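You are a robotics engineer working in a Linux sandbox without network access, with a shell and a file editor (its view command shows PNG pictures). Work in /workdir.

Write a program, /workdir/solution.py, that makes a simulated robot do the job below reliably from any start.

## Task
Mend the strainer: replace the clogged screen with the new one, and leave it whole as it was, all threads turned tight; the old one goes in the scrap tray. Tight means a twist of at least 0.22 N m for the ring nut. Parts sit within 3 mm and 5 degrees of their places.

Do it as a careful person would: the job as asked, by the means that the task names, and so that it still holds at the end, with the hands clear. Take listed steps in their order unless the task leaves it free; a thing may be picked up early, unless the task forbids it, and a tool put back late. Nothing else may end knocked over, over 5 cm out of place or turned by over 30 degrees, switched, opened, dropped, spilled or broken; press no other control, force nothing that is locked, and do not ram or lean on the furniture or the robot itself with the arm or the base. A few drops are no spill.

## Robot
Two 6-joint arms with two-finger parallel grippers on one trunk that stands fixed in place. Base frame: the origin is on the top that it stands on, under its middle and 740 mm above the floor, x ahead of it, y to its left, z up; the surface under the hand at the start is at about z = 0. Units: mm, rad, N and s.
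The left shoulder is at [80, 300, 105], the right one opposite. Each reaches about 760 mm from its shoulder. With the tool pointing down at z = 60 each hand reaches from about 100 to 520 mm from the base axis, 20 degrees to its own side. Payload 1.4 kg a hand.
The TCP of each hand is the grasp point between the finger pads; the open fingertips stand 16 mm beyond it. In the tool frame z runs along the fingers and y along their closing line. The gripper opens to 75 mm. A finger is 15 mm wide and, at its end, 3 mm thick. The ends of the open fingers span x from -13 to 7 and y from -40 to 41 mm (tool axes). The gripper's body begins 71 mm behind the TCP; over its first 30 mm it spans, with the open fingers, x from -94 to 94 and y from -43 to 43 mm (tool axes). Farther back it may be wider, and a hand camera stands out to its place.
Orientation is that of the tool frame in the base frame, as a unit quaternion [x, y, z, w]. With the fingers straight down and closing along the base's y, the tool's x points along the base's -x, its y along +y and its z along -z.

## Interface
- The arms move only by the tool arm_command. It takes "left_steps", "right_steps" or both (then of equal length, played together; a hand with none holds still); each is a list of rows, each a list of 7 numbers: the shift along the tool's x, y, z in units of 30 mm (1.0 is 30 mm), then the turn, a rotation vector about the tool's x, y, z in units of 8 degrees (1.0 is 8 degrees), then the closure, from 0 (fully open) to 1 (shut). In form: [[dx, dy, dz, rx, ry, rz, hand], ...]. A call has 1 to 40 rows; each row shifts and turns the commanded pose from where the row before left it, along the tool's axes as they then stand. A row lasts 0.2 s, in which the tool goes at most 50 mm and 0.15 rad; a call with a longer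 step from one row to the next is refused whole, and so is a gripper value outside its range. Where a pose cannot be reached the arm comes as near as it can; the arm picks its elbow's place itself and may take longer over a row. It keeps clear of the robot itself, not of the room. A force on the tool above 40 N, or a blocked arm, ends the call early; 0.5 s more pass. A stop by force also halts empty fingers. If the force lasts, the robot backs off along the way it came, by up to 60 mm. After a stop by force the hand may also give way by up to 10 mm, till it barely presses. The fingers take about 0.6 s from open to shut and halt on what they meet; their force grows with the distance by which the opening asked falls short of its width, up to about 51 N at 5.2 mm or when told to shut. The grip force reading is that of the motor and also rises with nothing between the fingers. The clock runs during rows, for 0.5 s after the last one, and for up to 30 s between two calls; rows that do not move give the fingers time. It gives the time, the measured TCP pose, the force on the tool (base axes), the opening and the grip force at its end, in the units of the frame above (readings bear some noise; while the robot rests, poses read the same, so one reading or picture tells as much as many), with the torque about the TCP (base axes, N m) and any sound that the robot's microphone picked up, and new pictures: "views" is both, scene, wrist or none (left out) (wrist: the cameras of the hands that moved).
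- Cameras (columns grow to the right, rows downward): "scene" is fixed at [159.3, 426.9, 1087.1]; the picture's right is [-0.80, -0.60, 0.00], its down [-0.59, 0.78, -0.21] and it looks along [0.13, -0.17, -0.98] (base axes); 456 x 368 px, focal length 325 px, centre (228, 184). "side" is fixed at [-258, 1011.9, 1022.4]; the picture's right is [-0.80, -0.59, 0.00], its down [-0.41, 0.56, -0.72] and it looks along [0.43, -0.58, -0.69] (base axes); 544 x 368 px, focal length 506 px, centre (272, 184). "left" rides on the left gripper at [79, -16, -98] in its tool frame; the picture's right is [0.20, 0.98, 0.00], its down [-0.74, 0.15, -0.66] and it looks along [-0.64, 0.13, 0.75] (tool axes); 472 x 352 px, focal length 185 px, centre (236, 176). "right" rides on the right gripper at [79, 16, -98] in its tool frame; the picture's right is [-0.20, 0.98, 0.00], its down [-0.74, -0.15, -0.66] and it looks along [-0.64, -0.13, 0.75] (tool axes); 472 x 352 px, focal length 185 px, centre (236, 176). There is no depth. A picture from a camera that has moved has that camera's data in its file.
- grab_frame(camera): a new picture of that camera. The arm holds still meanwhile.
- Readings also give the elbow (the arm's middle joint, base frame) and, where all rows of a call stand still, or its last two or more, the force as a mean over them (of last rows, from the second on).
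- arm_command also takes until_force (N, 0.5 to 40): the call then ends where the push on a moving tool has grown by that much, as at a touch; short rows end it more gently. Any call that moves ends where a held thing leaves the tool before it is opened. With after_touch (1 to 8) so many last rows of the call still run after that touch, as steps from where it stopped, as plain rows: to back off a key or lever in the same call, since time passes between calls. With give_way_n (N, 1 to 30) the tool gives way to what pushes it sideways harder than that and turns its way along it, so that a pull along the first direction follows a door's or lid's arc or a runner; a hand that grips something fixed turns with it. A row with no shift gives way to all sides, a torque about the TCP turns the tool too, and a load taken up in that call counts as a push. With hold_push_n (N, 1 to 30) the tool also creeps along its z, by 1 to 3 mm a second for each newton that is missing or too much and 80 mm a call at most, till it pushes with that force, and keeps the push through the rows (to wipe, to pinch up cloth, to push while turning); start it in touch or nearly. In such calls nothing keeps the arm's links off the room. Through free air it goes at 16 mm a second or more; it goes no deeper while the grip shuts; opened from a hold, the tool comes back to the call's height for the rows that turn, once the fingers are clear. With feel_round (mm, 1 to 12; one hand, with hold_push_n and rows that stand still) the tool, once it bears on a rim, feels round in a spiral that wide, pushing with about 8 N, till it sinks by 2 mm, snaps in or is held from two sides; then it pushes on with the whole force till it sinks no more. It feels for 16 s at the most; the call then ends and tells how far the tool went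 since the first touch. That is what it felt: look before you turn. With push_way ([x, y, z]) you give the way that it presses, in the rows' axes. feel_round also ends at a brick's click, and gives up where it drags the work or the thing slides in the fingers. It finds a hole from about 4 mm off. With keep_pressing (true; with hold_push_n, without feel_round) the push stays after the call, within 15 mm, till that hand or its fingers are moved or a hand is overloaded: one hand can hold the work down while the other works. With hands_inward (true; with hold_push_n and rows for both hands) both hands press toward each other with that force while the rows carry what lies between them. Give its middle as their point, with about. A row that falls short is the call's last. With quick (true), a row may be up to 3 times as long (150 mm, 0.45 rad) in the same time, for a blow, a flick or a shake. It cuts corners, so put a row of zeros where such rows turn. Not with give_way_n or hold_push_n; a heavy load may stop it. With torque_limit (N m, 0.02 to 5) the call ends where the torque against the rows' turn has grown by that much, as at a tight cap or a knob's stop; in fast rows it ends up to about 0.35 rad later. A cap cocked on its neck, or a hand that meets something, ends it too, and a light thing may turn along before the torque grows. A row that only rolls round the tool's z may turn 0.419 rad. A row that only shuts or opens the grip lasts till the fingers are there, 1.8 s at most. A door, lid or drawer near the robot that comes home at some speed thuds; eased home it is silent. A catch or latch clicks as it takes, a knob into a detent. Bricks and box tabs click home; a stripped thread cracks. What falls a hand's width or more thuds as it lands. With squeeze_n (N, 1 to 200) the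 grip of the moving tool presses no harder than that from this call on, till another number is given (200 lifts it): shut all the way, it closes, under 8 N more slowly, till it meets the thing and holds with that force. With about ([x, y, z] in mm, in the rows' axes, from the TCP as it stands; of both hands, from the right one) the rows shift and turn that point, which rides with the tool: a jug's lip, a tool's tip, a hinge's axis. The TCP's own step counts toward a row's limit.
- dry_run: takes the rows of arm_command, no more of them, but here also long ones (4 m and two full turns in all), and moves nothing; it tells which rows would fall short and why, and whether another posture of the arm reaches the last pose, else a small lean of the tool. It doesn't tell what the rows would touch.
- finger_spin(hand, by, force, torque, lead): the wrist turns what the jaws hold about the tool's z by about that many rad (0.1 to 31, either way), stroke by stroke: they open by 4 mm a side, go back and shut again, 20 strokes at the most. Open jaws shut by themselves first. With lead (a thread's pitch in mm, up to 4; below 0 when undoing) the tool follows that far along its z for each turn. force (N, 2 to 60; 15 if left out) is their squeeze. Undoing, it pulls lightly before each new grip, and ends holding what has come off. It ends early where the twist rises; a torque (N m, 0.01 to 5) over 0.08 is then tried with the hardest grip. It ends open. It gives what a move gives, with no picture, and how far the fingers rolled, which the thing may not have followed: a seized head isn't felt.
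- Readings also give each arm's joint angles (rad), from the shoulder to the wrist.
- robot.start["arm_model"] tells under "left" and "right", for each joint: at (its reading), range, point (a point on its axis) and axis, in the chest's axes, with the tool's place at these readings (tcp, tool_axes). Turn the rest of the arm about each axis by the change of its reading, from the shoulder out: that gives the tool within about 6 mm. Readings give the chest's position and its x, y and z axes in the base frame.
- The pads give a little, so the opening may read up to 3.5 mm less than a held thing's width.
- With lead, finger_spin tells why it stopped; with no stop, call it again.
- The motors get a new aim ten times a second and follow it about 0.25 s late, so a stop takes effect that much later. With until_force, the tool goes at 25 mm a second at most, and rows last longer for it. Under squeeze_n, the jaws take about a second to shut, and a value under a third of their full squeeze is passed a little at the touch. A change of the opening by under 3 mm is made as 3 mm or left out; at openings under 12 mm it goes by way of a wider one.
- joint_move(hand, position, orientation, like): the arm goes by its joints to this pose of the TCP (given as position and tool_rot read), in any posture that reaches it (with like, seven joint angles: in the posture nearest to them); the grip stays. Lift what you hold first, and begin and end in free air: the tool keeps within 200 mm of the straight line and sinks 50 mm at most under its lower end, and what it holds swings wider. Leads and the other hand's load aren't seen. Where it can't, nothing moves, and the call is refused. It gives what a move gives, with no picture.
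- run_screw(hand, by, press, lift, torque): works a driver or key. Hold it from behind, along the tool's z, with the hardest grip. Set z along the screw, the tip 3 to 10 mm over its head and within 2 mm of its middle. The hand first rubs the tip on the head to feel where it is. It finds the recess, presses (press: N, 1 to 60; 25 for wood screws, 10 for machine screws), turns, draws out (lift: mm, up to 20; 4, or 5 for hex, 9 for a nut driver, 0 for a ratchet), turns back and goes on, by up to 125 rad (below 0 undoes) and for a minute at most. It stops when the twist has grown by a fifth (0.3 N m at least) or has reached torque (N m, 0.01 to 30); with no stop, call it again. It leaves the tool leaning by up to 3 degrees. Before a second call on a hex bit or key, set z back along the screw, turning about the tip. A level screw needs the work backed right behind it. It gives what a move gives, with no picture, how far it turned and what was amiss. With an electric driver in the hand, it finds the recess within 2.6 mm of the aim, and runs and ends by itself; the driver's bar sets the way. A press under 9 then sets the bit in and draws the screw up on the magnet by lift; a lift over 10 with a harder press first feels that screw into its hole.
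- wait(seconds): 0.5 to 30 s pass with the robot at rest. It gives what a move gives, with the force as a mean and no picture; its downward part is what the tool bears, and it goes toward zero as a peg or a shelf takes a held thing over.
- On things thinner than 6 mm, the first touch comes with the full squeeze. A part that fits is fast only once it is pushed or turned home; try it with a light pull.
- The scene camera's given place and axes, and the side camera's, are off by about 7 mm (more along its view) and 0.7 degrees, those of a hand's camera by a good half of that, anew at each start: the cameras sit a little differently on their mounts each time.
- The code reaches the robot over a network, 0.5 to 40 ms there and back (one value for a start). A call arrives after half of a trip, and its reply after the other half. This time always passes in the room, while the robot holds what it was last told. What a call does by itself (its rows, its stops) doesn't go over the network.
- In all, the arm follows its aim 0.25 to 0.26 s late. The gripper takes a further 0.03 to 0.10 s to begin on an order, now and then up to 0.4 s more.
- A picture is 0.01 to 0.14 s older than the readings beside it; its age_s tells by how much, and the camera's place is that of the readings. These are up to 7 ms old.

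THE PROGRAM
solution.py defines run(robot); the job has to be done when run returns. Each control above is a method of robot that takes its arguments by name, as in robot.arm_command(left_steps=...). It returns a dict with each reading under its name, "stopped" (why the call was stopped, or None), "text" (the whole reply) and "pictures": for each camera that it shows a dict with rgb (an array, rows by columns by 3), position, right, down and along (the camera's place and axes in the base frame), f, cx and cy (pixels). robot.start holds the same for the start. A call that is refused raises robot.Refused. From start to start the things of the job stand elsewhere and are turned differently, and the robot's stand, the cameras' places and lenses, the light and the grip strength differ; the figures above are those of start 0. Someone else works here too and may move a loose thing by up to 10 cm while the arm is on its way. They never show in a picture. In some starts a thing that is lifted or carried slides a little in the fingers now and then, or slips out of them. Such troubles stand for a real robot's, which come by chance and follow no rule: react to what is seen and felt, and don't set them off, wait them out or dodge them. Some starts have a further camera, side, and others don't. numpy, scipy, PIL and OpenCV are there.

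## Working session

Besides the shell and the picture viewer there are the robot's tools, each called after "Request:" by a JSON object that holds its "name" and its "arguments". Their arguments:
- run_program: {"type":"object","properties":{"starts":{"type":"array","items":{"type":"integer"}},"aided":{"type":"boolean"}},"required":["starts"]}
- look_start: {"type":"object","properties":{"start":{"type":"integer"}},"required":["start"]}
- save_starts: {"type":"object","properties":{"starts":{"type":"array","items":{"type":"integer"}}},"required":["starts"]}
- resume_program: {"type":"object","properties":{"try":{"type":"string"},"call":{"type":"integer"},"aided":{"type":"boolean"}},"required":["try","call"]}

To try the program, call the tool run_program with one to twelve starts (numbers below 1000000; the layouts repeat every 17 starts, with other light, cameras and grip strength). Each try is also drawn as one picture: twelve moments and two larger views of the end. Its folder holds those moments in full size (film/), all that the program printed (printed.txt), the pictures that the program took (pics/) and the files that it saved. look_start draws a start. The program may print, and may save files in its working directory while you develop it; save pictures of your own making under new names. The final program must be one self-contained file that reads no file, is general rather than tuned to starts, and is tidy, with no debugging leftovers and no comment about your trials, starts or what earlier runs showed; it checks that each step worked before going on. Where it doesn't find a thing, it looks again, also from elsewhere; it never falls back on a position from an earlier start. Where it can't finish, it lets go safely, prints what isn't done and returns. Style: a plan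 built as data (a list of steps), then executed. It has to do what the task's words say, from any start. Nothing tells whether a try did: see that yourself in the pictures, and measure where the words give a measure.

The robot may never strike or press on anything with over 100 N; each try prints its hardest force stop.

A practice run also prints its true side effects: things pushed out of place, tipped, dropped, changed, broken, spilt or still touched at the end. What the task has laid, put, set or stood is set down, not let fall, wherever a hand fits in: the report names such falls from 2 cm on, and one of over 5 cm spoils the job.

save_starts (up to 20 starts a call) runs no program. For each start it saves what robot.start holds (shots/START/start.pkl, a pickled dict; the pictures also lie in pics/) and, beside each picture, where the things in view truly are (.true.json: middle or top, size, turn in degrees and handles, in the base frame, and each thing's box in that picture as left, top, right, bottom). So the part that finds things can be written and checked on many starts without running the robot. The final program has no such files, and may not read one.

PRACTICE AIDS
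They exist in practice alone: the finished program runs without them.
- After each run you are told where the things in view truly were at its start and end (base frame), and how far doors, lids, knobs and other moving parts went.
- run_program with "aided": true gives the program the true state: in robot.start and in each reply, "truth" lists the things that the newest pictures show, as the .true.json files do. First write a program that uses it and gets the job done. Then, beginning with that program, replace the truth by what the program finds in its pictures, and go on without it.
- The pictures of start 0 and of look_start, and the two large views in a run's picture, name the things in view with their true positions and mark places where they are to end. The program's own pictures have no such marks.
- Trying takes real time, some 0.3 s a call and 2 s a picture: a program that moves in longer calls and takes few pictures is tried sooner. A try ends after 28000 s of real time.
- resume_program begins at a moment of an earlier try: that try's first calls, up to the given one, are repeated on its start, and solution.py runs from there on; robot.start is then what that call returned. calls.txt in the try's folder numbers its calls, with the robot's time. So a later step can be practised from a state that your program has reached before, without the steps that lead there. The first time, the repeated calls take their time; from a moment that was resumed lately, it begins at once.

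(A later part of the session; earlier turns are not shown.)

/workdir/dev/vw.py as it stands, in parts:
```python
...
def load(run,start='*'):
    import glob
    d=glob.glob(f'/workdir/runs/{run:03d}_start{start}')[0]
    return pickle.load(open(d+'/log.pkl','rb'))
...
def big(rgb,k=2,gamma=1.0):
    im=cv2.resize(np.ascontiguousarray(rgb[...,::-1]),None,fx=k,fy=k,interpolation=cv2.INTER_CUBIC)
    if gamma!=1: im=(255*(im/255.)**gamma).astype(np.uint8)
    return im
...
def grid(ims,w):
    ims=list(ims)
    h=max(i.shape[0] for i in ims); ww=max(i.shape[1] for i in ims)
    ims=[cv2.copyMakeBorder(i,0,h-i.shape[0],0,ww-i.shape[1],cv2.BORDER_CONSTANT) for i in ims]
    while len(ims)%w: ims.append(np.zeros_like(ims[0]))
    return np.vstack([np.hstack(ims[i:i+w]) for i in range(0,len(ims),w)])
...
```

```bash
cd /workdir; ls; ls dev runs; cat dev/core.py
```

```text
dev
pics
runs
shots
solution.py
start0
view
dev:
base.py
core.py
e1.py
e2.py
e3.py
e4.py
e5.py
fing.py
fing2.py
fit0.pkl
fit0.py
fit1.py
fit2.pkl
fit2.py
fit3.py
hand.py
kin.py
t_cal.py
vw.py

runs:
002_start2
003_start2
003_start4
003_start5
003_start7
003_start8
003_start9
004_start2
005_start2
006_start2
import cv2
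import numpy as np
from scipy.optimize import least_squares
from scipy.spatial.transform import Rotation

UP = np.array([0.0, 0.0, 1.0])
PLATE = np.array([85.0, 47.5, 6.0])     # half length, half width, thickness
NUT_R, NUT_H, NUT_TOP = 28.5, 20.0, 72.0

# Straight pieces of the open fingers' outline as the left camera sees them (tool frame).
FINGER_EDGES = np.array([
    [[-1.4, -37.5, 13.9], [-25.3, -37.5, -19.7]], [[11.2, -43.0, -13.6], [9.7, -40.5, 6.6]],
    [[3.3, -57.0, -31.9], [12.9, -44.0, -22.2]], [[-31.6, 37.5, -19.3], [-5.7, 37.5, 14.9]],
    [[7.4, 40.5, 10.6], [9.1, 42.5, -10.7]], [[9.9, 43.5, -17.7], [7.6, 54.0, -35.4]]])


# ---------------------------------------------------------------- geometry

def turn(v):
    """Rotation matrices for rotation vectors."""
    return Rotation.from_rotvec(v).as_matrix()


def turn_between(a, b):
    """Rotation vector, in outer axes, that takes orientation b to a."""
    return Rotation.from_matrix(a @ np.swapaxes(b, -1, -2)).as_rotvec()


def unit(v):
    return v / (np.linalg.norm(v, axis=-1, keepdims=True) + 1e-12)


def apply(R, v):
    return np.einsum("...ij,...j->...i", R, v)


def tool_axes(heading, lean, roll=0.0):
    """Tool pointing down, leaning outward along the heading, then rolled about the vertical."""
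    return turn(UP * (heading + roll)) @ turn([0, -lean, 0]) @ np.diag([-1.0, 1.0, -1.0])


class Chain:
    """The arm's nominal kinematics."""

    def __init__(self, start, side):
        m = start["arm_model"][side]
        self.used = [i for i, a in enumerate(m["axis"]) if np.linalg.norm(a) > 0.5]
        chest, origin = np.array(start["chest axes"], float).T, np.array(start["chest position"], float)
        self.at, self.limits = np.array(m["at"])[self.used], np.array(m["range"])[self.used]
        self.points = np.array(m["point"])[self.used] @ chest.T + origin
        self.axes = unit(np.array(m["axis"])[self.used] @ chest.T)
        self.tcp = chest @ m["tcp"] + origin
        self.tool = Rotation.from_matrix(chest @ np.array(m["tool_axes"]).T).as_matrix()
        self.base = self.points[0] * [1, 1, 0]

    def forward(self, q):
        """TCP, tool axes, joint points and joint axes for one posture or a stack of them."""
        steps = turn(((q - self.at)[..., None] * self.axes).reshape(-1, 3)).reshape(q.shape + (3, 3))
        R, t, points, axes = np.eye(3), np.zeros(q.shape[:-1] + (3,)), [], []
        for i, (point, axis) in enumerate(zip(self.points, self.axes)):
            points.append(R @ point + t)
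            R = R @ steps[..., i, :, :]
            t = points[-1] - R @ point
            axes.append(R @ axis)
        return R @ self.tcp + t, R @ self.tool, np.stack(points, -2), np.stack(axes, -2)

    def inverse(self, p, R, q=None):
        """Joint angles for a pose, and their least distance from the limits (below 0: out of reach)."""
        if q is None:
            d = p - self.base
            q = self.at.copy()
            q[0] += np.arctan2(d[1], d[0]) * self.axes[0, 2]
        for _ in range(40):
            tcp, tool, points, axes = self.forward(q)
            miss = np.r_[p - tcp, 200 * turn_between(R, tool)]
            if np.linalg.norm(miss) < 0.05:
                return q, np.minimum(q - self.limits[:, 0], self.limits[:, 1] - q).min()
            J = np.vstack([np.cross(axes, tcp - points).T, 200 * axes.T])
            step = np.linalg.solve(J.T @ J + 4 * np.eye(6), J.T @ miss)
            q = q + step * min(1, 0.4 / np.abs(step).max())
        return q, -1.0


# ---------------------------------------------------------------- pictures

class View:
    """A picture with the pose of its camera."""

    def __init__(self, picture, R=None, t=None):
        self.picture = picture
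        self.rgb = picture["rgb"].astype(np.float32)
        self.f, self.centre = picture["f"], np.array([picture["cx"], picture["cy"]])
        given = np.c_[picture["right"], picture["down"], picture["along"]]
        self.R = Rotation.from_matrix(given).as_matrix() if R is None else R
        self.t = np.array(picture["position"], float) if t is None else t

    def project(self, X, nudge=None):
        """Pixels of points; nudge turns (per 200 mm) and shifts the camera first."""
        R, t = self.nudged(nudge) if nudge is not None else (self.R, self.t)
        Y = (X - t) @ R
        return self.centre + self.f * Y[..., :2] / np.maximum(Y[..., 2:], 1.0)

    def nudged(self, nudge):
        return turn(nudge[:3] / 200) @ self.R, self.t + nudge[3:]

    def rays(self, uv):
        xy = (np.asarray(uv, float) - self.centre) / self.f
        return np.concatenate([xy, np.ones_like(xy[..., :1])], -1) @ self.R.T

    def at_height(self, uv, z):
        d = self.rays(uv)
        return self.t + d * (z - self.t[2]) / np.minimum(d[..., 2:], -1e-3)

    def normals(self, X, tangent):
        """Pixels of outline points and their outward normals; tangents run anticlockwise as seen."""
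        uv = self.project(X)
        d = unit(self.project(X + tangent) - uv)
        return uv, np.c_[-d[:, 1], d[:, 0]]


def sample(image, uv):
    """Bilinear samples at an (n, m, 2) array of pixel places; NaN outside the picture."""
    uv = (uv - 0.5).astype(np.float32)
    return cv2.remap(image, uv[..., 0], uv[..., 1], cv2.INTER_LINEAR,
                     borderMode=cv2.BORDER_CONSTANT, borderValue=[np.nan] * 4)


def warmth(c):
    return (c[..., 0] - c[..., 2]) / (c.sum(-1) + 20)


def redness(c):
    return (c[..., 0] - c[..., 1]) / (c.sum(-1) + 20)


# Each kind of outline: a mix of colours that falls across it, and a test of the colours inside and outside.
OUTLINES = {
    "plate": ((-0.2, 0, 1.0), lambda a, b: (warmth(b) - warmth(a) > 0.025) & (a[..., 2] > 1.08 * b[..., 2]) & (a.sum(-1) > 170) & (b.sum(-1) > 110)),
    "red": ((1.0, -1.0, 0), lambda a, b: (redness(a) > 0.15) & (redness(a) - redness(b) > 0.08)),
    "blue": ((-1.0, 0, 1.0), lambda a, b: (warmth(a) < -0.06) & (warmth(b) - warmth(a) > 0.08)),
    "dark": ((-1.0, 0, 0), lambda a, b: b[..., 0] > 1.4 * a[..., 0] + 5),
}


def find_edges(view, kind, uv, normal, reach, gap=3.0):
    """Search along the normals for the outline; gives its places and which of them were found."""
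    mix, test = OUTLINES[kind]
    pad = int(gap * 4)
    s = np.arange(-reach * 4 - pad, reach * 4 + pad + 1) / 4
    along = np.c_[-normal[:, 1], normal[:, 0]]
    colours = sum(sample(view.rgb, (uv + k * along)[:, None] + s[:, None] * normal[:, None]) for k in (-1, 0, 1)) / 3
    level = colours @ np.array(mix, np.float32)
    fall = np.nan_to_num(level[:, pad - 4:-pad - 4] - level[:, pad + 4:4 - pad])
    s = s[pad:-pad]
    score = fall * test(colours[:, :-2 * pad], colours[:, 2 * pad:]) * (1 - 0.3 * (s / reach) ** 2)
    best = score.argmax(1)
    rows = np.arange(len(uv))
    peak = fall[rows, best]
    weight = np.maximum(0, fall - 0.6 * peak[:, None]) * (np.abs(s - s[best, None]) < 1.7)
    found = (score[rows, best] > 4) & (best > 1) & (best < len(s) - 2) & (peak > 0.9 * (fall * (weight > 0)).max(1))
    offset = (weight * s).sum(1) / (weight.sum(1) + 1e-9)
    return uv + offset[:, None] * normal, found


def fit_outline(view, outline, pixels, x, prior, reaches):
    """Fit parameters x so that an outline meets the edges in the picture.

    outline(x) gives (kind, key, pixels, normals, weight) groups, pixels(x, key) a group's pixels for
    other parameters, prior(x) further residuals. Gives x, its information matrix, and the count
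    and share of the points that agree, by kind.
    """
    for reach in reaches:
        groups = []
        for kind, key, uv, normal, weight in outline(x):
            if len(uv):
                seen = np.isfinite(sample(view.rgb, uv[:, None] + np.array([-4, 4])[:, None] * normal[:, None])).all((1, 2))
                edge, found = find_edges(view, kind, uv, normal, reach)
                groups.append((kind, key, edge, normal, weight * found, seen))

        def misses(y):
            return [((pixels(y, key) - edge) * normal).sum(1) for _, key, edge, normal, _, _ in groups]

        weights = np.concatenate([g[4] for g in groups] + [[]])
        for _ in range(4):
            miss = np.concatenate(misses(x) + [[]])
            w = weights / np.sqrt(1 + (miss / (0.25 * reach)) ** 2) / max(1.0, reach / 3)
            total = lambda y: np.r_[w * np.concatenate(misses(y) + [[]]), prior(y)]
            r = total(x)
            J = np.array([(total(x + 0.01 * e) - r) / 0.01 for e in np.eye(len(x))]).T
            x = x - np.linalg.solve(J.T @ J, J.T @ r)
    agree = {}
    for (kind, _, _, _, weight, seen), miss in zip(groups, misses(x)):
        agree[kind] = agree.get(kind, 0) + np.array([((weight > 0) & (np.abs(miss) < 1.0)).sum(), seen.sum()])
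    return x, J[:len(w)].T @ J[:len(w)], {k: (n, n / max(m, 1)) for k, (n, m) in agree.items()}


def band_outline(eye, centre, axis, radius, low, high, count=60):
    """Outline points and tangents of a short cylinder, relative to its centre, as seen from eye."""
    if (eye - centre) @ axis < 0:
        axis, low, high = -axis, -high, -low
    e1 = unit(np.cross(axis, np.cross(eye - centre, axis)) + 1e-9)
    e2 = np.cross(axis, e1)
    a = (np.arange(count) + 0.5) * 2 * np.pi / count
    out = np.outer(np.cos(a), e1) + np.outer(np.sin(a), e2)
    facing = out @ (eye - centre) > radius
    return out * radius + np.outer(np.where(facing, low, high), axis), np.cross(axis, out), facing


def hidden(X, eye, centre, axis, radius, low, high):
    """Which points lie behind a cylinder."""
    d = unit(eye - X)
    P = X + np.arange(3, 200, 3.0)[:, None, None] * d - centre
    h = P @ axis
    return ((h > low) & (h < high) & ((P ** 2).sum(-1) - h ** 2 < radius ** 2)).any(0)


def plate_outline(centre, yaw):
    along, across = turn(UP * yaw)[:, :2].T
    points, tangents = [], []
    for out, a, b in [(along, *PLATE[:2]), (-along, *PLATE[:2]), (across, *PLATE[1::-1]), (-across, *PLATE[1::-1])]:
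        s = np.linspace(4 - b, b - 4, int(b / 2.2))
        points.append(centre + out * a + np.outer(s, np.cross(UP, out)) + UP * PLATE[2])
        tangents.append(np.tile(np.cross(UP, out), (len(s), 1)))
    return np.vstack(points), np.vstack(tangents)


def fit_camera(view, centre, yaw, height, nut_top, covariance, reaches, start=None):
    """How the camera must be nudged to see the strainer where the picture has it."""
    whiten = np.linalg.inv(np.linalg.cholesky(covariance))
    X, T = plate_outline(centre, yaw)
    pipe = turn(UP * yaw)[:, 0]

    def outline(x):
        seen = View(view.picture, *view.nudged(x))
        free = ~(hidden(X, seen.t, centre, UP, 31, 0, min(height, 80)) | hidden(X, seen.t, centre, UP, 23, 0, height)
                 | hidden(X, seen.t, centre + UP * 27, pipe, 12, -84, 84) | hidden(X, seen.t, centre + UP * 27, pipe, 19, -52, 52))
        groups = [("plate", X[free], *seen.normals(X[free], T[free]), 1.0)]
        if nut_top:
            P, tangent, _ = band_outline(seen.t, centre + UP * nut_top, UP, NUT_R, -NUT_H, 0)
            P = P + centre + UP * nut_top
            free = ~hidden(P, seen.t, centre, UP, 23, nut_top, 131)
            groups.append(("red", P[free], *seen.normals(P[free], tangent[free]), 0.7))
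        return groups

    x = np.zeros(6) if start is None else start
    return fit_outline(view, outline, lambda y, P: view.project(P, y), x, lambda y: whiten @ y, reaches)


def fit_mount(view, side, gap):
    """The camera's place in the tool frame, from the outline of the open fingers."""
    edges = FINGER_EDGES if side == "left" else FINGER_EDGES[:, ::-1] * [1, -1, 1]
    edges = edges + np.sign(edges) * [0, (gap - 75) / 2, 0]
    share = np.linspace(0, 1, 8)[:, None]
    X = (edges[:, :1] * (1 - share) + edges[:, 1:] * share).reshape(-1, 3)
    T = np.repeat(unit(edges[:, 0] - edges[:, 1]), 8, 0)
    pixels = lambda y, _: view.project(X - y)
    outline = lambda y: [("dark", None, *view.normals(X - y, T), 1.0)]
    x, _, agree = fit_outline(view, outline, pixels, np.zeros(3), lambda y: y / 8, (13, 7, 3, 2))
    return view.t + x, agree["dark"][1]


# ---------------------------------------------------------------- calibration

class Calibration:
    """Where the tool truly is for given readings, learnt from views of the strainer."""

    # joint zeros, joint gains, sag under gravity (degrees); base turn and shift; camera turn and shift
    SPREAD = np.r_[[3.0] * 6, 1.5, 0.5, 0.5, 1.0, 0.5, 0.3, 0.5, 0.5, 0.5, 0.8, 0.8, 1.0, 15, 15, 6, [0.5] * 3, [0.5] * 3]
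    SCATTER = np.diag(np.r_[[0.6] * 3, [0.4] * 3] ** 2)

    def __init__(self, chain, mount_R, mount_t):
        self.chain, self.mount_R, self.mount_t = chain, mount_R, mount_t
        self.x = np.zeros(len(self.SPREAD))
        self.covariance = np.eye(len(self.x))
        self.views = []
        self.local = None

    def modelled(self, x, q, p, R):
        x = x * self.SPREAD
        tcp, tool, points, _ = self.chain.forward(q)
        reach = np.linalg.norm((points - self.chain.base)[..., :2], axis=-1)
        sag = (np.linalg.norm((tcp - self.chain.base)[..., :2], axis=-1)[..., None] - reach) / 100
        slip = x[:6] + x[6:12] * (q - self.chain.at) + sag * np.r_[0, x[12:15], 0, 0]
        true_tcp, true_tool, _, _ = self.chain.forward(q + np.radians(slip))
        base = turn(np.radians(x[15:18]))
        p = (p + true_tcp - tcp - self.chain.base) @ base.T + self.chain.base + x[18:21]
        return p, base @ true_tool @ np.swapaxes(tool, -1, -2) @ R

    def mount(self, x=None):
        x = (self.x if x is None else x) * self.SPREAD
        return turn(np.radians(x[21:24])) @ self.mount_R, self.mount_t + x[24:27]

    def camera(self, x, q, p, R):
        p, R = self.modelled(x, q, p, R)
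        mount_R, mount_t = self.mount(x)
        return R @ mount_R, p + R @ mount_t

    def true_pose(self, q, p, R):
        p, R = self.modelled(self.x, q, p, R)
        if self.local is not None:
            near, shift, twist = self.local
            share = np.exp(-np.sum((q - near) ** 2) / 0.6 ** 2)
            p, R = p + share * shift, turn(share * twist) @ R
        return p, R

    def doubt(self, q, p, R):
        """Covariance of the nudge that the camera may need in this posture."""
        R0, t0 = self.camera(self.x, q, p, R)
        moved = [self.camera(self.x + 0.01 * e, q, p, R) for e in np.eye(len(self.x))]
        J = np.array([np.r_[200 * turn_between(Ri, R0), ti - t0] / 0.01 for Ri, ti in moved]).T
        return J @ self.covariance @ J.T + 4 * self.SCATTER

    def learn(self, q, p, R, camera_R, camera_t, information):
        # the tool's own scatter is about its TCP, not about the camera
        lever = np.eye(6)
        lever[3:, :3] = np.cross(R @ self.mount_t, np.eye(3)) / 200
        scatter = lever @ self.SCATTER @ lever.T
        noise = np.linalg.inv(information + 1e-4 * np.eye(6)) + scatter
        self.views.append((q, p, R, camera_R, camera_t, np.linalg.inv(np.linalg.cholesky(noise))))
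        qs, ps, Rs, seen_R, seen_t, whiten = (np.array(v) for v in zip(*self.views))

        def misses(x):
            Rc, tc = self.camera(x, qs, ps, Rs)
            return np.c_[200 * turn_between(seen_R, Rc), seen_t - tc]

        for _ in range(3):
            w = 1 / np.sqrt(1 + (apply(whiten, misses(self.x)) ** 2).sum(1) / 25)
            w = np.maximum(w, 0.5) if len(self.views) < 4 else w
            total = lambda x: np.r_[(w[:, None] * apply(whiten, misses(x))).ravel(), x]
            r = total(self.x)
            J = np.array([(total(self.x + 0.001 * e) - r) / 0.001 for e in np.eye(len(self.x))]).T
            self.covariance = np.linalg.inv(J.T @ J)
            self.x = self.x - self.covariance @ J.T @ r
        left = np.linalg.solve(lever, scatter @ np.linalg.solve(noise, misses(self.x)[-1]))
        self.local = q, left[3:], left[:3] / 200
```

```bash
cd /workdir; cat dev/hand.py dev/e5.py dev/vw.py
```

```text
# ---------------------------------------------------------------- the hand
import pickle
LOG = []
_out = open("log.txt", "w")
np.set_printoptions(suppress=True, linewidth=200, precision=1)
def log(*a):
    print(*a, file=_out, flush=True)
def truth(r, name):
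    for o in r.get("truth", []):
        if o["name"] == name and "centre" in o:
            return o
def brief(r):
    return " ".join("%s%s y%s t%s" % (o["name"][:4], [int(v) for v in o["centre"]], int(o["yaw"]), o["tilt"]) for o in r.get("truth", []) if "centre" in o and o["name"] not in ("leaflet", "scrap tray"))


class Hand:
    """One arm, moved in true coordinates."""

    def __init__(self, robot, side):
        self.robot, self.side = robot, side
        self.chain = Chain(robot.start, side)
        self.reply = robot.start
        _, p, R = self.reading()
        self.aim_p, self.aim_R = p, R
        self.closure = 0.0
        view = View(robot.start["pictures"][side])
        self.calibration = Calibration(self.chain, R.T @ view.R, R.T @ (view.t - p))

    def read(self, name):
        return self.reply[f"{self.side}_{name}"]

    def reading(self):
        return (np.array(self.read("joint angles"))[self.chain.used], np.array(self.read("position"), float),
                Rotation.from_quat(self.read("tool_rot")).as_matrix())

    def pose(self):
        return self.calibration.true_pose(*self.reading())

    def note(self, tag, reply):
        if self.side + "_position" in reply:
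            self.reply = reply
        P, R = self.pose()
        q, p, r = self.reading()
        LOG.append((tag, P, R, dict(reply)))
        extra = [l for l in reply["text"].split("\n") if not l.startswith(("left_", "right_", "clock", "chest", "left joints", "right joints", "taken"))]
        log(len(LOG), tag, self.reply["clock"], "P", P, "z", np.degrees(R[:2, 2]), "lag", p - self.aim_p, "F", self.read("force"), "Tz", self.read("ft_torque")[2], "gap", self.read("finger_gap"), self.read("finger_force"), *extra, brief(reply) if reply.get("pictures") else "")
        return reply

    def aim_for(self, P, R):
        """The reading at which the tool truly has this pose, and the joints' distance from their limits."""
        p, r, q = P, R, None
        for _ in range(3):
            q, margin = self.chain.inverse(p, r, q)
            true_p, true_R = self.calibration.true_pose(q, p, r)
            p, r = p + P - true_p, R @ true_R.T @ r
        return p, r, margin

    def send(self, p, R, step=25.0, rest=0, tag="move", **options):
        twist = Rotation.from_matrix(self.aim_R.T @ R).as_rotvec()
        n = int(np.clip(np.ceil(max(np.linalg.norm(p - self.aim_p) / step, np.linalg.norm(twist) / 0.1)), 1, 40 - rest))
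        rows = [[*((self.aim_R @ turn(twist * i / n)).T @ (p - self.aim_p) / n / 30).tolist(),
                 *(twist / n / np.radians(8)).tolist(), self.closure] for i in range(n)]
        rows += [[0.0] * 6 + [self.closure]] * rest
        self.aim_p, self.aim_R = p, R
        return self.note(tag, self.robot.arm_command(**{self.side + "_steps": rows}, **options))

    def move(self, P, R, **options):
        p, r, margin = self.aim_for(np.array(P, float), R)
        if margin < 0: log("  margin", margin)
        return self.send(p, r, **options)

    def settle(self, P, R, within=0.7, tries=5):
        for _ in range(tries):
            p, r = self.pose()
            twist = turn_between(R, r)
            if np.linalg.norm(P - p) < within and np.linalg.norm(twist) < 0.012:
                break
            self.send(self.aim_p + 0.8 * (P - p), turn(0.7 * twist) @ self.aim_R, tag="settle")

    def trace(self, poses, rest=0, tag="trace", **options):
        """One row for each true pose."""
        rows = []
        for P, R in poses:
            p, r, _ = self.aim_for(P, R)
            twist = Rotation.from_matrix(self.aim_R.T @ r).as_rotvec()
            rows.append([*(self.aim_R.T @ (p - self.aim_p) / 30).tolist(), *(twist / np.radians(8)).tolist(), self.closure])
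            self.aim_p, self.aim_R = p, r
        rows += [[0.0] * 6 + [self.closure]] * rest
        return self.note(tag, self.robot.arm_command(**{self.side + "_steps": rows}, **options))

    def sweep(self, c, hd, z0, z1, a0, a1, rate=0.13, **options):
        n = int(np.ceil(abs(a1 - a0) / rate))
        return self.trace([(c + UP * (z0 + (z1 - z0) * k), tool_axes(hd, 0, a0 + (a1 - a0) * k)) for k in np.arange(1, n + 1) / n], **options)

    def grip(self, closure, rows=1, **options):
        self.closure = float(closure)
        return self.note("grip", self.robot.arm_command(**{self.side + "_steps": [[0.0] * 6 + [self.closure]] * rows}, **options))

    def look(self):
        reply = self.robot.grab_frame(camera=self.side)
        self.note("look", reply)
        P, R = self.pose()
        mount_R, mount_t = self.calibration.mount()
        return View(reply["pictures"][self.side], R @ mount_R, P + R @ mount_t)

    def sight(self, centre, yaw, height=131, nut_top=72, first=False):
        view = self.look(); cal = self.calibration
        start = None
        if first:
            mount, ok = fit_mount(View(view.picture, cal.mount_R, cal.mount_t), self.side, self.read("finger_gap"))
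            log("  mount", mount, ok); cal.mount_t = mount
            P, R = self.pose(); view.t = P + R @ mount
            m = redness(view.rgb) > 0.2; m[200:] = 0
            n, lab, stt, cen = cv2.connectedComponentsWithStats(m.astype(np.uint8)); u = view.project(centre + UP * 62)
            k = 1 + np.argmin(np.linalg.norm(cen[1:] - u, axis=1) + 1e3 * (stt[1:, 4] < 150))
            start = np.r_[200 * np.cross(unit(view.rays(cen[k])), unit(centre + UP * 60 - view.t)), 0, 0, 0]
        x, info, agree = fit_camera(view, centre, yaw, height, nut_top, cal.doubt(*self.reading()) * 4, (14, 9, 5, 3, 2) if first else (8, 4, 2), start)
        before = self.pose()
        cal.learn(*self.reading(), *view.nudged(x), info)
        P, R = self.pose()
        log("  sight", {k: (int(a), round(float(b), 2)) for k, (a, b) in agree.items()}, "dP", P - before[0], "dR", np.degrees(turn_between(R, before[1])), "P", P)
        mount_R, mount_t = cal.mount()
        return View(view.picture, R @ mount_R, P + R @ mount_t)

    def spin(self, **kw):
        r = self.robot.finger_spin(hand=self.side, **kw)
        self.note("spin %s" % kw, r)
        return r

def save(robot):
    pickle.dump((dict(robot.start), LOG), open("log.pkl", "wb"))

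def prelude(robot):
    H = Hand(robot, "left")
    o = truth(robot.start, "ring nut"); c = np.array([*o["centre"][:2], 0.0]); yaw = np.radians(o["yaw"])
    d = c - H.chain.base; hd = np.arctan2(d[1], d[0]); u = unit(d)
    H.move(np.array([300, 300, 195.]), tool_axes(0, 0.3))
    H.move(c - 45 * u + UP * 205, tool_axes(hd, 0.35), rest=1); H.sight(c, yaw, first=True)
    for roll in (0.7, -0.7, 0):
        R = tool_axes(hd, 0.2, roll)
        H.move(c + R[:, 0] * [15, 15, 0] + UP * 170, R, rest=1); H.sight(c, yaw)
    return H, c, yaw, hd, u
def undo(H, c, yaw, hd):
    H.move(c + UP * 110, tool_axes(hd, 0.1), rest=1); H.sight(c, yaw)
    R = tool_axes(hd, 0, -1.1); z = 66
    H.move(c + UP * z, R); H.settle(c + UP * z, R, 1.2)
    for i in range(10):
        if i: H.sweep(c, hd, z, z, 1.1, -1.1, tag="back")
        H.grip(1.0, squeeze_n=30)
        H.sweep(c, hd, z, z + .85, -1.1, 1.1, tag="undo"); z += .85
        H.grip(0.0)
    H.sweep(c, hd, z, 90, 1.1, 0, tag="back")

def line(H, P0, P1, R, step=10, **kw):
    n = int(np.ceil(np.linalg.norm(P1 - P0) / step))
    return H.trace([(P0 + (P1 - P0) * k, R) for k in np.arange(1, n + 1) / n], **kw)

def polar(H, P):
    d = P - H.chain.base; return np.arctan2(d[1], d[0])

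def run(robot):
    try:
        H, c, yaw, hd, u = prelude(robot)
        undo(H, c, yaw, hd)
        log("=====BOWL")
        R = tool_axes(hd, 0.35); G = c + UP * 106
        H.move(G, R); H.sight(c, yaw, nut_top=80); H.settle(G, R)
        H.grip(1.0, squeeze_n=25); H.look()
        line(H, G, G + UP * 20, R, 4, rest=1); H.look()
        line(H, G + UP * 20, G + UP * 90, R, 8, rest=1); H.look()
        park = np.array([360., 130, 0]); Rp = tool_axes(polar(H, park), 0.35)
        H.move(park + UP * 196, Rp); line(H, park + UP * 196, park + UP * 70, Rp, 15); H.look()
        for z in (60, 54, 50, 46, 42):
            H.move(park + UP * z, Rp, rest=2, tag="down")
        H.look(); H.grip(0.0); H.look()
        H.move(park + UP * 150, Rp); H.look()
        log("=====OLD")
        H.move(c + UP * 160, R, rest=1); H.sight(c, yaw, nut_top=None)
        G = c + UP * 100
        H.move(G, R); H.sight(c, yaw, nut_top=None); H.settle(G, R)
        H.grip(1.0, squeeze_n=25); H.look()
        for dz in (5, 10, 15, 20, 30):
            H.move(G + UP * dz, R, rest=2, tag="pull")
        H.look()
        H.move(G + UP * 60, R, rest=1); H.look()
        t = np.array([*truth(robot.start, "scrap tray")["centre"][:2], 0]) + [0, 40, 0]; Rt = tool_axes(polar(H, t), 0.35)
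        H.move(t + UP * 130, Rt); H.look()
        for z in (75, 66, 62, 58, 54):
            H.move(t + UP * z, Rt, rest=2, tag="down")
        H.look(); H.grip(0.0); H.move(t + UP * 130, Rt); H.look()
        log("=====EMPTY")
        H.move(c + UP * 150, R, rest=1); H.sight(c, yaw, height=62, nut_top=None)
        H.move(c + UP * 100 + 30 * u, tool_axes(hd, 0), rest=1); H.sight(c, yaw, height=62, nut_top=None)
        H.move(c + UP * 150, R, rest=1)
        log("=====NEW")
        s = np.array([*truth(robot.start, "screen")["centre"][:2], 0]); Rs = tool_axes(polar(H, s), 0.35)
        H.move(s + UP * 150, Rs, rest=1); H.look()
        H.move(s + UP * 100, Rs, rest=1); H.look()
        H.move(s + UP * 56, Rs); H.settle(s + UP * 56, Rs); H.look()
        H.grip(1.0, squeeze_n=25); H.look()
        H.move(s + UP * 150, Rs, rest=1); H.look()
        H.move(c + UP * 150, R); H.move(c + UP * 128, R); H.settle(c + UP * 128, R); H.look()
    finally:
        save(robot)
import pickle,cv2,numpy as np
def load(run,start='*'):
    import glob
    d=glob.glob(f'/workdir/runs/{run:03d}_start{start}')[0]
    return pickle.load(open(d+'/log.pkl','rb'))
def proj(p,X):
    X=np.atleast_2d(X)-p['position']
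    z=X@p['along']
    return np.c_[p['cx']+p['f']*(X@p['right'])/z, p['cy']+p['f']*(X@p['down'])/z]
def circ(c,r,z,n=48):
    a=np.linspace(0,2*np.pi,n)
    return np.c_[c[0]+r*np.cos(a),c[1]+r*np.sin(a),np.full(n,z)]
def big(rgb,k=2,gamma=1.0):
    im=cv2.resize(np.ascontiguousarray(rgb[...,::-1]),None,fx=k,fy=k,interpolation=cv2.INTER_CUBIC)
    if gamma!=1: im=(255*(im/255.)**gamma).astype(np.uint8)
    return im
def poly(im,uv,k,col,closed=False):
    cv2.polylines(im,[np.round((uv*k-0.5)*16).astype(np.int32)],closed,col,1,cv2.LINE_AA,4)
def grid(ims,w):
    ims=list(ims)
    h=max(i.shape[0] for i in ims); ww=max(i.shape[1] for i in ims)
    ims=[cv2.copyMakeBorder(i,0,h-i.shape[0],0,ww-i.shape[1],cv2.BORDER_CONSTANT) for i in ims]
    while len(ims)%w: ims.append(np.zeros_like(ims[0]))
    return np.vstack([np.hstack(ims[i:i+w]) for i in range(0,len(ims),w)])
def back(p,uv,z):
    uv=np.atleast_2d(uv).astype(float)
    d=p['along']+np.outer((uv[:,0]-p['cx'])/p['f'],p['right'])+np.outer((uv[:,1]-p['cy'])/p['f'],p['down'])
    t=(z-p['position'][2])/d[:,2]
    return p['position']+d*t[:,None]
def shot(s):
    import json
    return pickle.load(open(f'/workdir/shots/{s}/start.pkl','rb'))
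def true(s):
    import json
    return {o['name']:o for o in json.load(open(f'/workdir/shots/{s}/pics/000_scene.true.json'))['things'] if 'centre' in o}
def ortho(p,c,z,half=120,res=0.5,yaw=0):
    g=np.arange(-half,half,res)+res/2
    U,V=np.meshgrid(g,g)
    ca,sa=np.cos(yaw),np.sin(yaw)
    X=np.c_[(c[0]+ca*U+sa*V).ravel(),(c[1]+sa*U-ca*V).ravel(),np.full(U.size,z)]
    uv=proj(p,X).astype(np.float32)-0.5
    return cv2.remap(np.ascontiguousarray(p['rgb'][...,::-1]),uv[:,0].reshape(U.shape),uv[:,1].reshape(U.shape),cv2.INTER_CUBIC)
```

```bash
cd /workdir; tail -n 60 runs/006_start2/log.txt | cut -c1-330; cd dev; python -c "
from vw import *
st,L=load(6)
print([(i,l[0]) for i,l in enumerate(L) if l[3].get('pictures')])
"
```

```text
84 settle 150.4 P [249.8  48.5  99.1] z [ 11.5 -15.6] lag [-0.7 -3.  -1.4] F [-0.4, 0.0, 1.2] Tz -0.01 gap 75.1 0.1 
85 settle 151.1 P [249.6  51.1  98.1] z [ 11.8 -15.7] lag [-1.  -1.7 -3.2] F [1.3, -2.7, 0.0] Tz -0.01 gap 75.1 0.2 
86 settle 151.8 P [249.3  51.1  98.1] z [ 11.9 -15.6] lag [-1.7 -0.9 -4.6] F [-0.8, 0.8, -2.0] Tz -0.02 gap 75.1 0.0 
87 settle 152.6 P [250.4  50.   99.4] z [ 12.  -15.7] lag [-1.1 -1.  -4.8] F [-1.2, 1.4, -1.1] Tz -0.03 gap 75.1 0.0 
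88 settle 153.3 P [250.4  49.2 101. ] z [ 12.1 -15.9] lag [-0.8 -1.8 -3.6] F [-0.8, 1.1, -1.0] Tz 0.0 gap 75.1 0.1 
89 grip 156.0 P [251.   49.4 102. ] z [ 12.1 -15.6] lag [-0.3 -1.5 -2.6] F [0.2, -0.4, -0.3] Tz 0.03 gap 27.0 24.1 
90 look 156.0 P [251.   49.4 102. ] z [ 12.1 -15.6] lag [-0.3 -1.5 -2.6] F [0.2, -0.4, -0.3] Tz 0.03 gap 27.0 24.1 scre[285, 219, 39] y-17 t0 stra[362, 126, 35] y-68 t0 ring[362, 126, 10] y102 t0 clog[250, 50, 83] y-90 t1
91 pull 157.2 P [250.2  48.9 101.9] z [ 11.8 -15.8] lag [ 0.3 -1.2 -3. ] F [-0.1, -1.2, 0.6] Tz 0.02 gap 27.0 24.3 
92 pull 158.3 P [250.1  48.9 105.8] z [ 11.7 -15.7] lag [ 0.2 -1.2 -4.1] F [-2.2, 0.6, -0.7] Tz 0.02 gap 27.0 24.4 
93 pull 159.5 P [249.9  48.8 109.5] z [ 11.8 -15.6] lag [-0.  -1.4 -5.4] F [-0.3, 0.3, -2.4] Tz -0.01 gap 27.0 24.2 
94 pull 160.6 P [249.4  49.4 114.1] z [ 11.6 -15.5] lag [-0.5 -0.8 -5.9] F [0.1, 1.4, -0.9] Tz -0.06 gap 27.0 23.9 
95 pull 161.7 P [249.2  49.8 123.2] z [ 11.5 -15.3] lag [-0.6 -0.4 -6.9] F [1.1, 0.4, -1.6] Tz -0.01 gap 27.0 24.2 
96 look 161.7 P [249.2  49.8 123.2] z [ 11.5 -15.3] lag [-0.6 -0.4 -6.9] F [1.1, 0.4, -1.6] Tz -0.01 gap 27.0 24.2 scre[285, 219, 39] y-17 t0 stra[362, 126, 35] y-68 t0 ring[362, 126, 10] y102 t0 clog[247, 51, 104] y-90 t1
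97 move 162.9 P [249.5  49.5 154.5] z [ 11.6 -15.4] lag [-0.4 -0.6 -5.6] F [0.5, 1.7, -2.3] Tz -0.03 gap 27.0 24.1 
98 look 162.9 P [249.5  49.5 154.5] z [ 11.6 -15.4] lag [-0.4 -0.6 -5.6] F [0.5, 1.7, -2.3] Tz -0.03 gap 27.0 24.1 scre[285, 219, 39] y-17 t0 stra[362, 126, 35] y-68 t0 ring[362, 126, 10] y102 t0 clog[247, 51, 136] y-90 t1
  margin -1.0
99 move 165.3 P [ 248.6 -153.8  130.4] z [  7.6 -17.9] lag [-1.6 26.8 -0.8] F [-2.6, 7.0, -3.5] Tz 0.03 gap 27.0 24.4 left hand out of reach, approached as far as the arm can: row 9 (row 9: the arm would meet the other arm; short by 5.0 mm and 0.0 rad) 
100 look 165.3 P [ 248.6 -153.8  130.4] z [  7.6 -17.9] lag [-1.6 26.8 -0.8] F [-2.6, 7.0, -3.5] Tz 0.03 gap 27.0 24.4 scre[285, 219, 39] y-17 t0 stra[362, 126, 35] y-68 t0 ring[362, 126, 10] y102 t0 clog[245, -153, 116] y-104 t1
101 down 166.8 P [ 248.5 -153.3   71.6] z [  7.6 -17.4] lag [-1.5 26.6 -5. ] F [1.8, -3.7, 1.3] Tz 0.03 gap 27.0 25.0 
102 down 168.0 P [ 247.7 -152.    63. ] z [  7.5 -17.3] lag [-2.2 27.9 -4.8] F [1.2, -2.0, 0.2] Tz 0.04 gap 27.0 24.0 
103 down 169.1 P [ 248.1 -153.    58.8] z [  7.7 -17.5] lag [-1.9 26.9 -4.8] F [0.1, -2.6, 0.4] Tz 0.03 gap 27.0 24.0 
104 down 170.2 P [ 248.4 -153.5   58.5] z [  7.7 -17.8] lag [-1.6 26.5 -1.1] F [0.8, -3.5, 1.6] Tz 0.04 gap 27.0 23.9 
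105 down 171.4 P [ 248.2 -153.5   58.3] z [  7.8 -17.8] lag [-1.9 26.7  2.8] F [1.4, -3.5, 3.4] Tz 0.01 gap 27.0 24.2 
106 look 171.4 P [ 248.2 -153.5   58.3] z [  7.8 -17.8] lag [-1.9 26.7  2.8] F [1.4, -3.5, 3.4] Tz 0.01 gap 27.0 24.2 scre[285, 219, 39] y-17 t0 stra[362, 126, 35] y-68 t0 ring[362, 126, 10] y102 t0 clog[246, -154, 43] y-104 t1
107 grip 172.5 P [ 248.2 -152.8   55.7] z [  7.6 -17.7] lag [-1.8 27.3  0.1] F [0.7, 0.2, 0.6] Tz 0.01 gap 75.1 0.1 
  margin -1.0
108 move 173.9 P [ 249.8 -153.1  131.1] z [  7.9 -18.2] lag [-0.4 27.5 -0.1] F [-3.6, 8.2, -3.5] Tz 0.02 gap 75.1 0.0 
109 look 173.9 P [ 249.8 -153.1  131.1] z [  7.9 -18.2] lag [-0.4 27.5 -0.1] F [-3.6, 8.2, -3.5] Tz 0.02 gap 75.1 0.0 scre[285, 219, 39] y-17 t0 stra[362, 126, 35] y-68 t0 ring[362, 126, 10] y102 t0 clog[246, -153, 43] y-104 t0
=====EMPTY
110 move 176.6 P [242.   73.4 149.8] z [ 12.2 -15.2] lag [-7.7 23.2 -1.3] F [-0.6, 0.7, -1.6] Tz -0.01 gap 75.1 0.0 
111 look 176.6 P [242.   73.4 149.8] z [ 12.2 -15.2] lag [-7.7 23.2 -1.3] F [-0.6, 0.7, -1.6] Tz -0.01 gap 75.1 0.0 scre[285, 219, 39] y-17 t0 stra[362, 126, 35] y-68 t0 ring[362, 126, 10] y102 t0 clog[246, -153, 43] y-104 t0
  sight {'plate': (75, 1.0)} dP [ 0.1 -0.1 -0. ] dR [-0. -0. -0.] P [242.   73.4 149.8]
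112 move 178.2 P [259.6  53.1 101. ] z [ 0.  -0.1] lag [-8.3 27.  -0.4] F [-1.8, 2.5, -1.7] Tz -0.01 gap 75.1 0.0 
113 look 178.2 P [259.6  53.1 101. ] z [ 0.  -0.1] lag [-8.3 27.  -0.4] F [-1.8, 2.5, -1.7] Tz -0.01 gap 75.1 0.0 scre[285, 219, 39] y-17 t0 stra[362, 126, 35] y-68 t0 ring[362, 126, 10] y102 t0 clog[246, -153, 43] y-104 t0
  sight {'plate': (83, 1.0)} dP [ 0.5 -0.2  0.4] dR [-0.2 -0.1 -0. ] P [260.   53.  101.4]
114 move 179.8 P [242.2  76.2 150.8] z [ 12.  -14.9] lag [-7.6 26.1 -0.6] F [1.8, -1.0, 1.9] Tz 0.03 gap 75.1 0.1 
=====NEW
115 move 182.2 P [272.1 245.  151.5] z [18.4 -6.2] lag [-11.8  26.6   0.5] F [0.4, -0.7, 0.6] Tz 0.01 gap 75.1 0.0 
116 look 182.2 P [272.1 245.  151.5] z [18.4 -6.2] lag [-11.8  26.6   0.5] F [0.4, -0.7, 0.6] Tz 0.01 gap 75.1 0.0 scre[285, 219, 39] y-17 t0 stra[362, 126, 35] y-68 t0 ring[362, 126, 10] y102 t0 clog[246, -153, 43] y-104 t0
117 move 183.5 P [271.2 245.7 101.1] z [18.2 -6.2] lag [-12.6  27.5   0. ] F [-0.1, -0.3, 0.5] Tz 0.04 gap 75.1 0.0 
118 look 183.5 P [271.2 245.7 101.1] z [18.2 -6.2] lag [-12.6  27.5   0. ] F [-0.1, -0.3, 0.5] Tz 0.04 gap 75.1 0.0 scre[285, 219, 39] y-17 t0 stra[362, 126, 35] y-68 t0 ring[362, 126, 10] y102 t0 clog[246, -153, 43] y-104 t0
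119 move 184.5 P [271.6 246.1  58.9] z [18.4 -6.2] lag [-12.2  28.1   1.8] F [1.3, -0.5, 1.6] Tz 0.01 gap 75.1 0.2 
120 settle 185.2 P [280.6 226.5  50.6] z [18.2 -6.4] lag [-14.7  29.3  -3.5] F [-1.7, 1.5, -1.6] Tz -0.07 gap 75.1 0.1 
121 settle 186.0 P [286.  220.2  55.3] z [18.6 -6.8] lag [-13.1  29.   -2.7] F [-3.0, 2.0, -1.9] Tz -0.02 gap 75.1 0.2 
122 settle 186.7 P [286.3 218.8  55.9] z [18.7 -6.5] lag [-12.1  28.5  -2.6] F [2.5, -0.6, 0.3] Tz 0.06 gap 75.1 0.1 
123 settle 187.4 P [285.9 218.6  55.9] z [18.7 -6.6] lag [-11.5  28.1  -2.8] F [0.5, 0.8, -0.5] Tz 0.01 gap 75.1 0.2 
124 settle 188.2 P [284.2 219.7  56.9] z [18.2 -6.4] lag [-12.4  28.9  -2.1] F [-3.4, 1.1, -2.0] Tz -0.03 gap 75.1 0.0 
125 look 188.2 P [284.2 219.7  56.9] z [18.2 -6.4] lag [-12.4  28.9  -2.1] F [-3.4, 1.1, -2.0] Tz -0.03 gap 75.1 0.0 scre[285, 219, 39] y-17 t0 stra[362, 126, 35] y-68 t0 ring[362, 126, 10] y102 t0 clog[246, -153, 43] y-104 t0
126 grip 191.1 P [284.6 219.5  57.3] z [18.1 -6.5] lag [-12.   28.7  -1.6] F [-0.5, 0.3, 0.5] Tz 0.05 gap 27.0 24.1 
127 look 191.1 P [284.6 219.5  57.3] z [18.1 -6.5] lag [-12.   28.7  -1.6] F [-0.5, 0.3, 0.5] Tz 0.05 gap 27.0 24.1 scre[285, 218, 39] y-17 t0 stra[362, 126, 35] y-68 t0 ring[362, 126, 10] y102 t0 clog[246, -153, 43] y-104 t0
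128 move 192.7 P [269.8 244.3 149.3] z [18.  -6.1] lag [-14.   25.8  -1.8] F [-1.9, 0.9, -3.9] Tz -0.05 gap 27.0 24.2 
129 look 192.7 P [269.8 244.3 149.3] z [18.  -6.1] lag [-14.   25.8  -1.8] F [-1.9, 0.9, -3.9] Tz -0.05 gap 27.0 24.2 scre[267, 243, 130] y-15 t0 stra[362, 126, 35] y-68 t0 ring[362, 126, 10] y102 t0 clog[246, -153, 43] y-104 t0
130 move 194.8 P [240.7  79.1 149.1] z [ 12.2 -14.7] lag [-9.  28.9 -2.4] F [-0.5, 1.9, 0.1] Tz -0.07 gap 27.0 24.3 
131 move 195.6 P [241.3  77.7 129.6] z [ 12.2 -14.9] lag [-8.5 27.6  0.2] F [1.6, -2.0, 0.8] Tz 0.01 gap 27.0 24.1 
132 settle 196.3 P [248.2  59.  124.6] z [ 11.9 -15.4] lag [-8.5 31.1 -2.5] F [-2.2, 4.6, -2.1] Tz 0.01 gap 27.0 24.0 
133 settle 197.0 P [250.3  49.5 127.4] z [ 11.8 -15.9] lag [-8.  28.9 -2. ] F [-1.4, 3.6, -3.0] Tz 0.01 gap 27.0 24.3 
134 settle 197.8 P [250.6  49.9 127.5] z [ 11.8 -15.7] lag [-7.5 28.9 -2.4] F [-1.3, 1.6, -1.7] Tz 0.02 gap 27.0 24.4 
135 settle 198.5 P [251.   49.  128.2] z [ 11.8 -15.7] lag [-6.6 27.9 -2.1] F [-0.7, 1.8, -1.1] Tz 0.03 gap 27.0 24.2 
136 settle 199.3 P [250.4  48.9 128. ] z [ 12.  -15.6] lag [-6.5 27.1 -2.1] F [-2.8, 1.9, -3.1] Tz 0.06 gap 27.0 23.9 
137 look 199.3 P [250.4  48.9 128. ] z [ 12.  -15.6] lag [-6.5 27.1 -2.1] F [-2.8, 1.9, -3.1] Tz 0.06 gap 27.0 23.9 scre[247, 51, 110] y-50 t1 stra[362, 126, 35] y-68 t0 ring[362, 126, 10] y102 t0 clog[246, -153, 43] y-104 t0
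[(2, 'look'), (4, 'look'), (6, 'look'), (8, 'look'), (10, 'look'), (54, 'look'), (61, 'look'), (63, 'look'), (65, 'look'), (68, 'look'), (74, 'look'), (76, 'look'), (78, 'look'), (80, 'look'), (82, 'look'), (89, 'look'), (95, 'look'), (97, 'look'), (99, 'look'), (105, 'look'), (108, 'look'), (110, 'look'), (112, 'look'), (115, 'look'), (117, 'look'), (124, 'look'), (126, 'look'), (128, 'look'), (136, 'look')]
```

View /workdir/start0/pics/000_side.png

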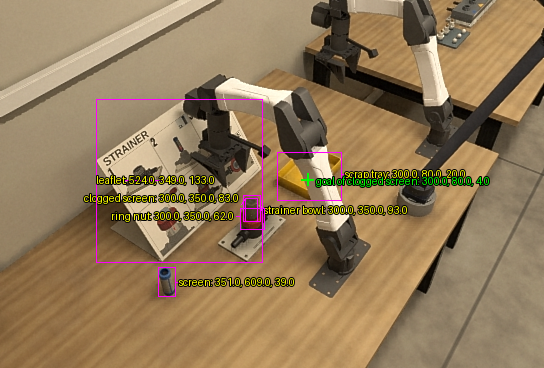

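```bash
cd /workdir; cd dev; python -c "
from vw import *
st,L=load(6)
cv2.imwrite('../view/a.png',grid([big(L[i][3]['pictures']['left']['rgb'],2,0.7) for i in (110,112,136,128)],2))
cv2.imwrite('../view/b.png',grid([big(L[i][3]['pictures']['left']['rgb'],1.5,0.8) for i in (61,65,68,74,76,78)],2))
"
```

```text
(no output)
```

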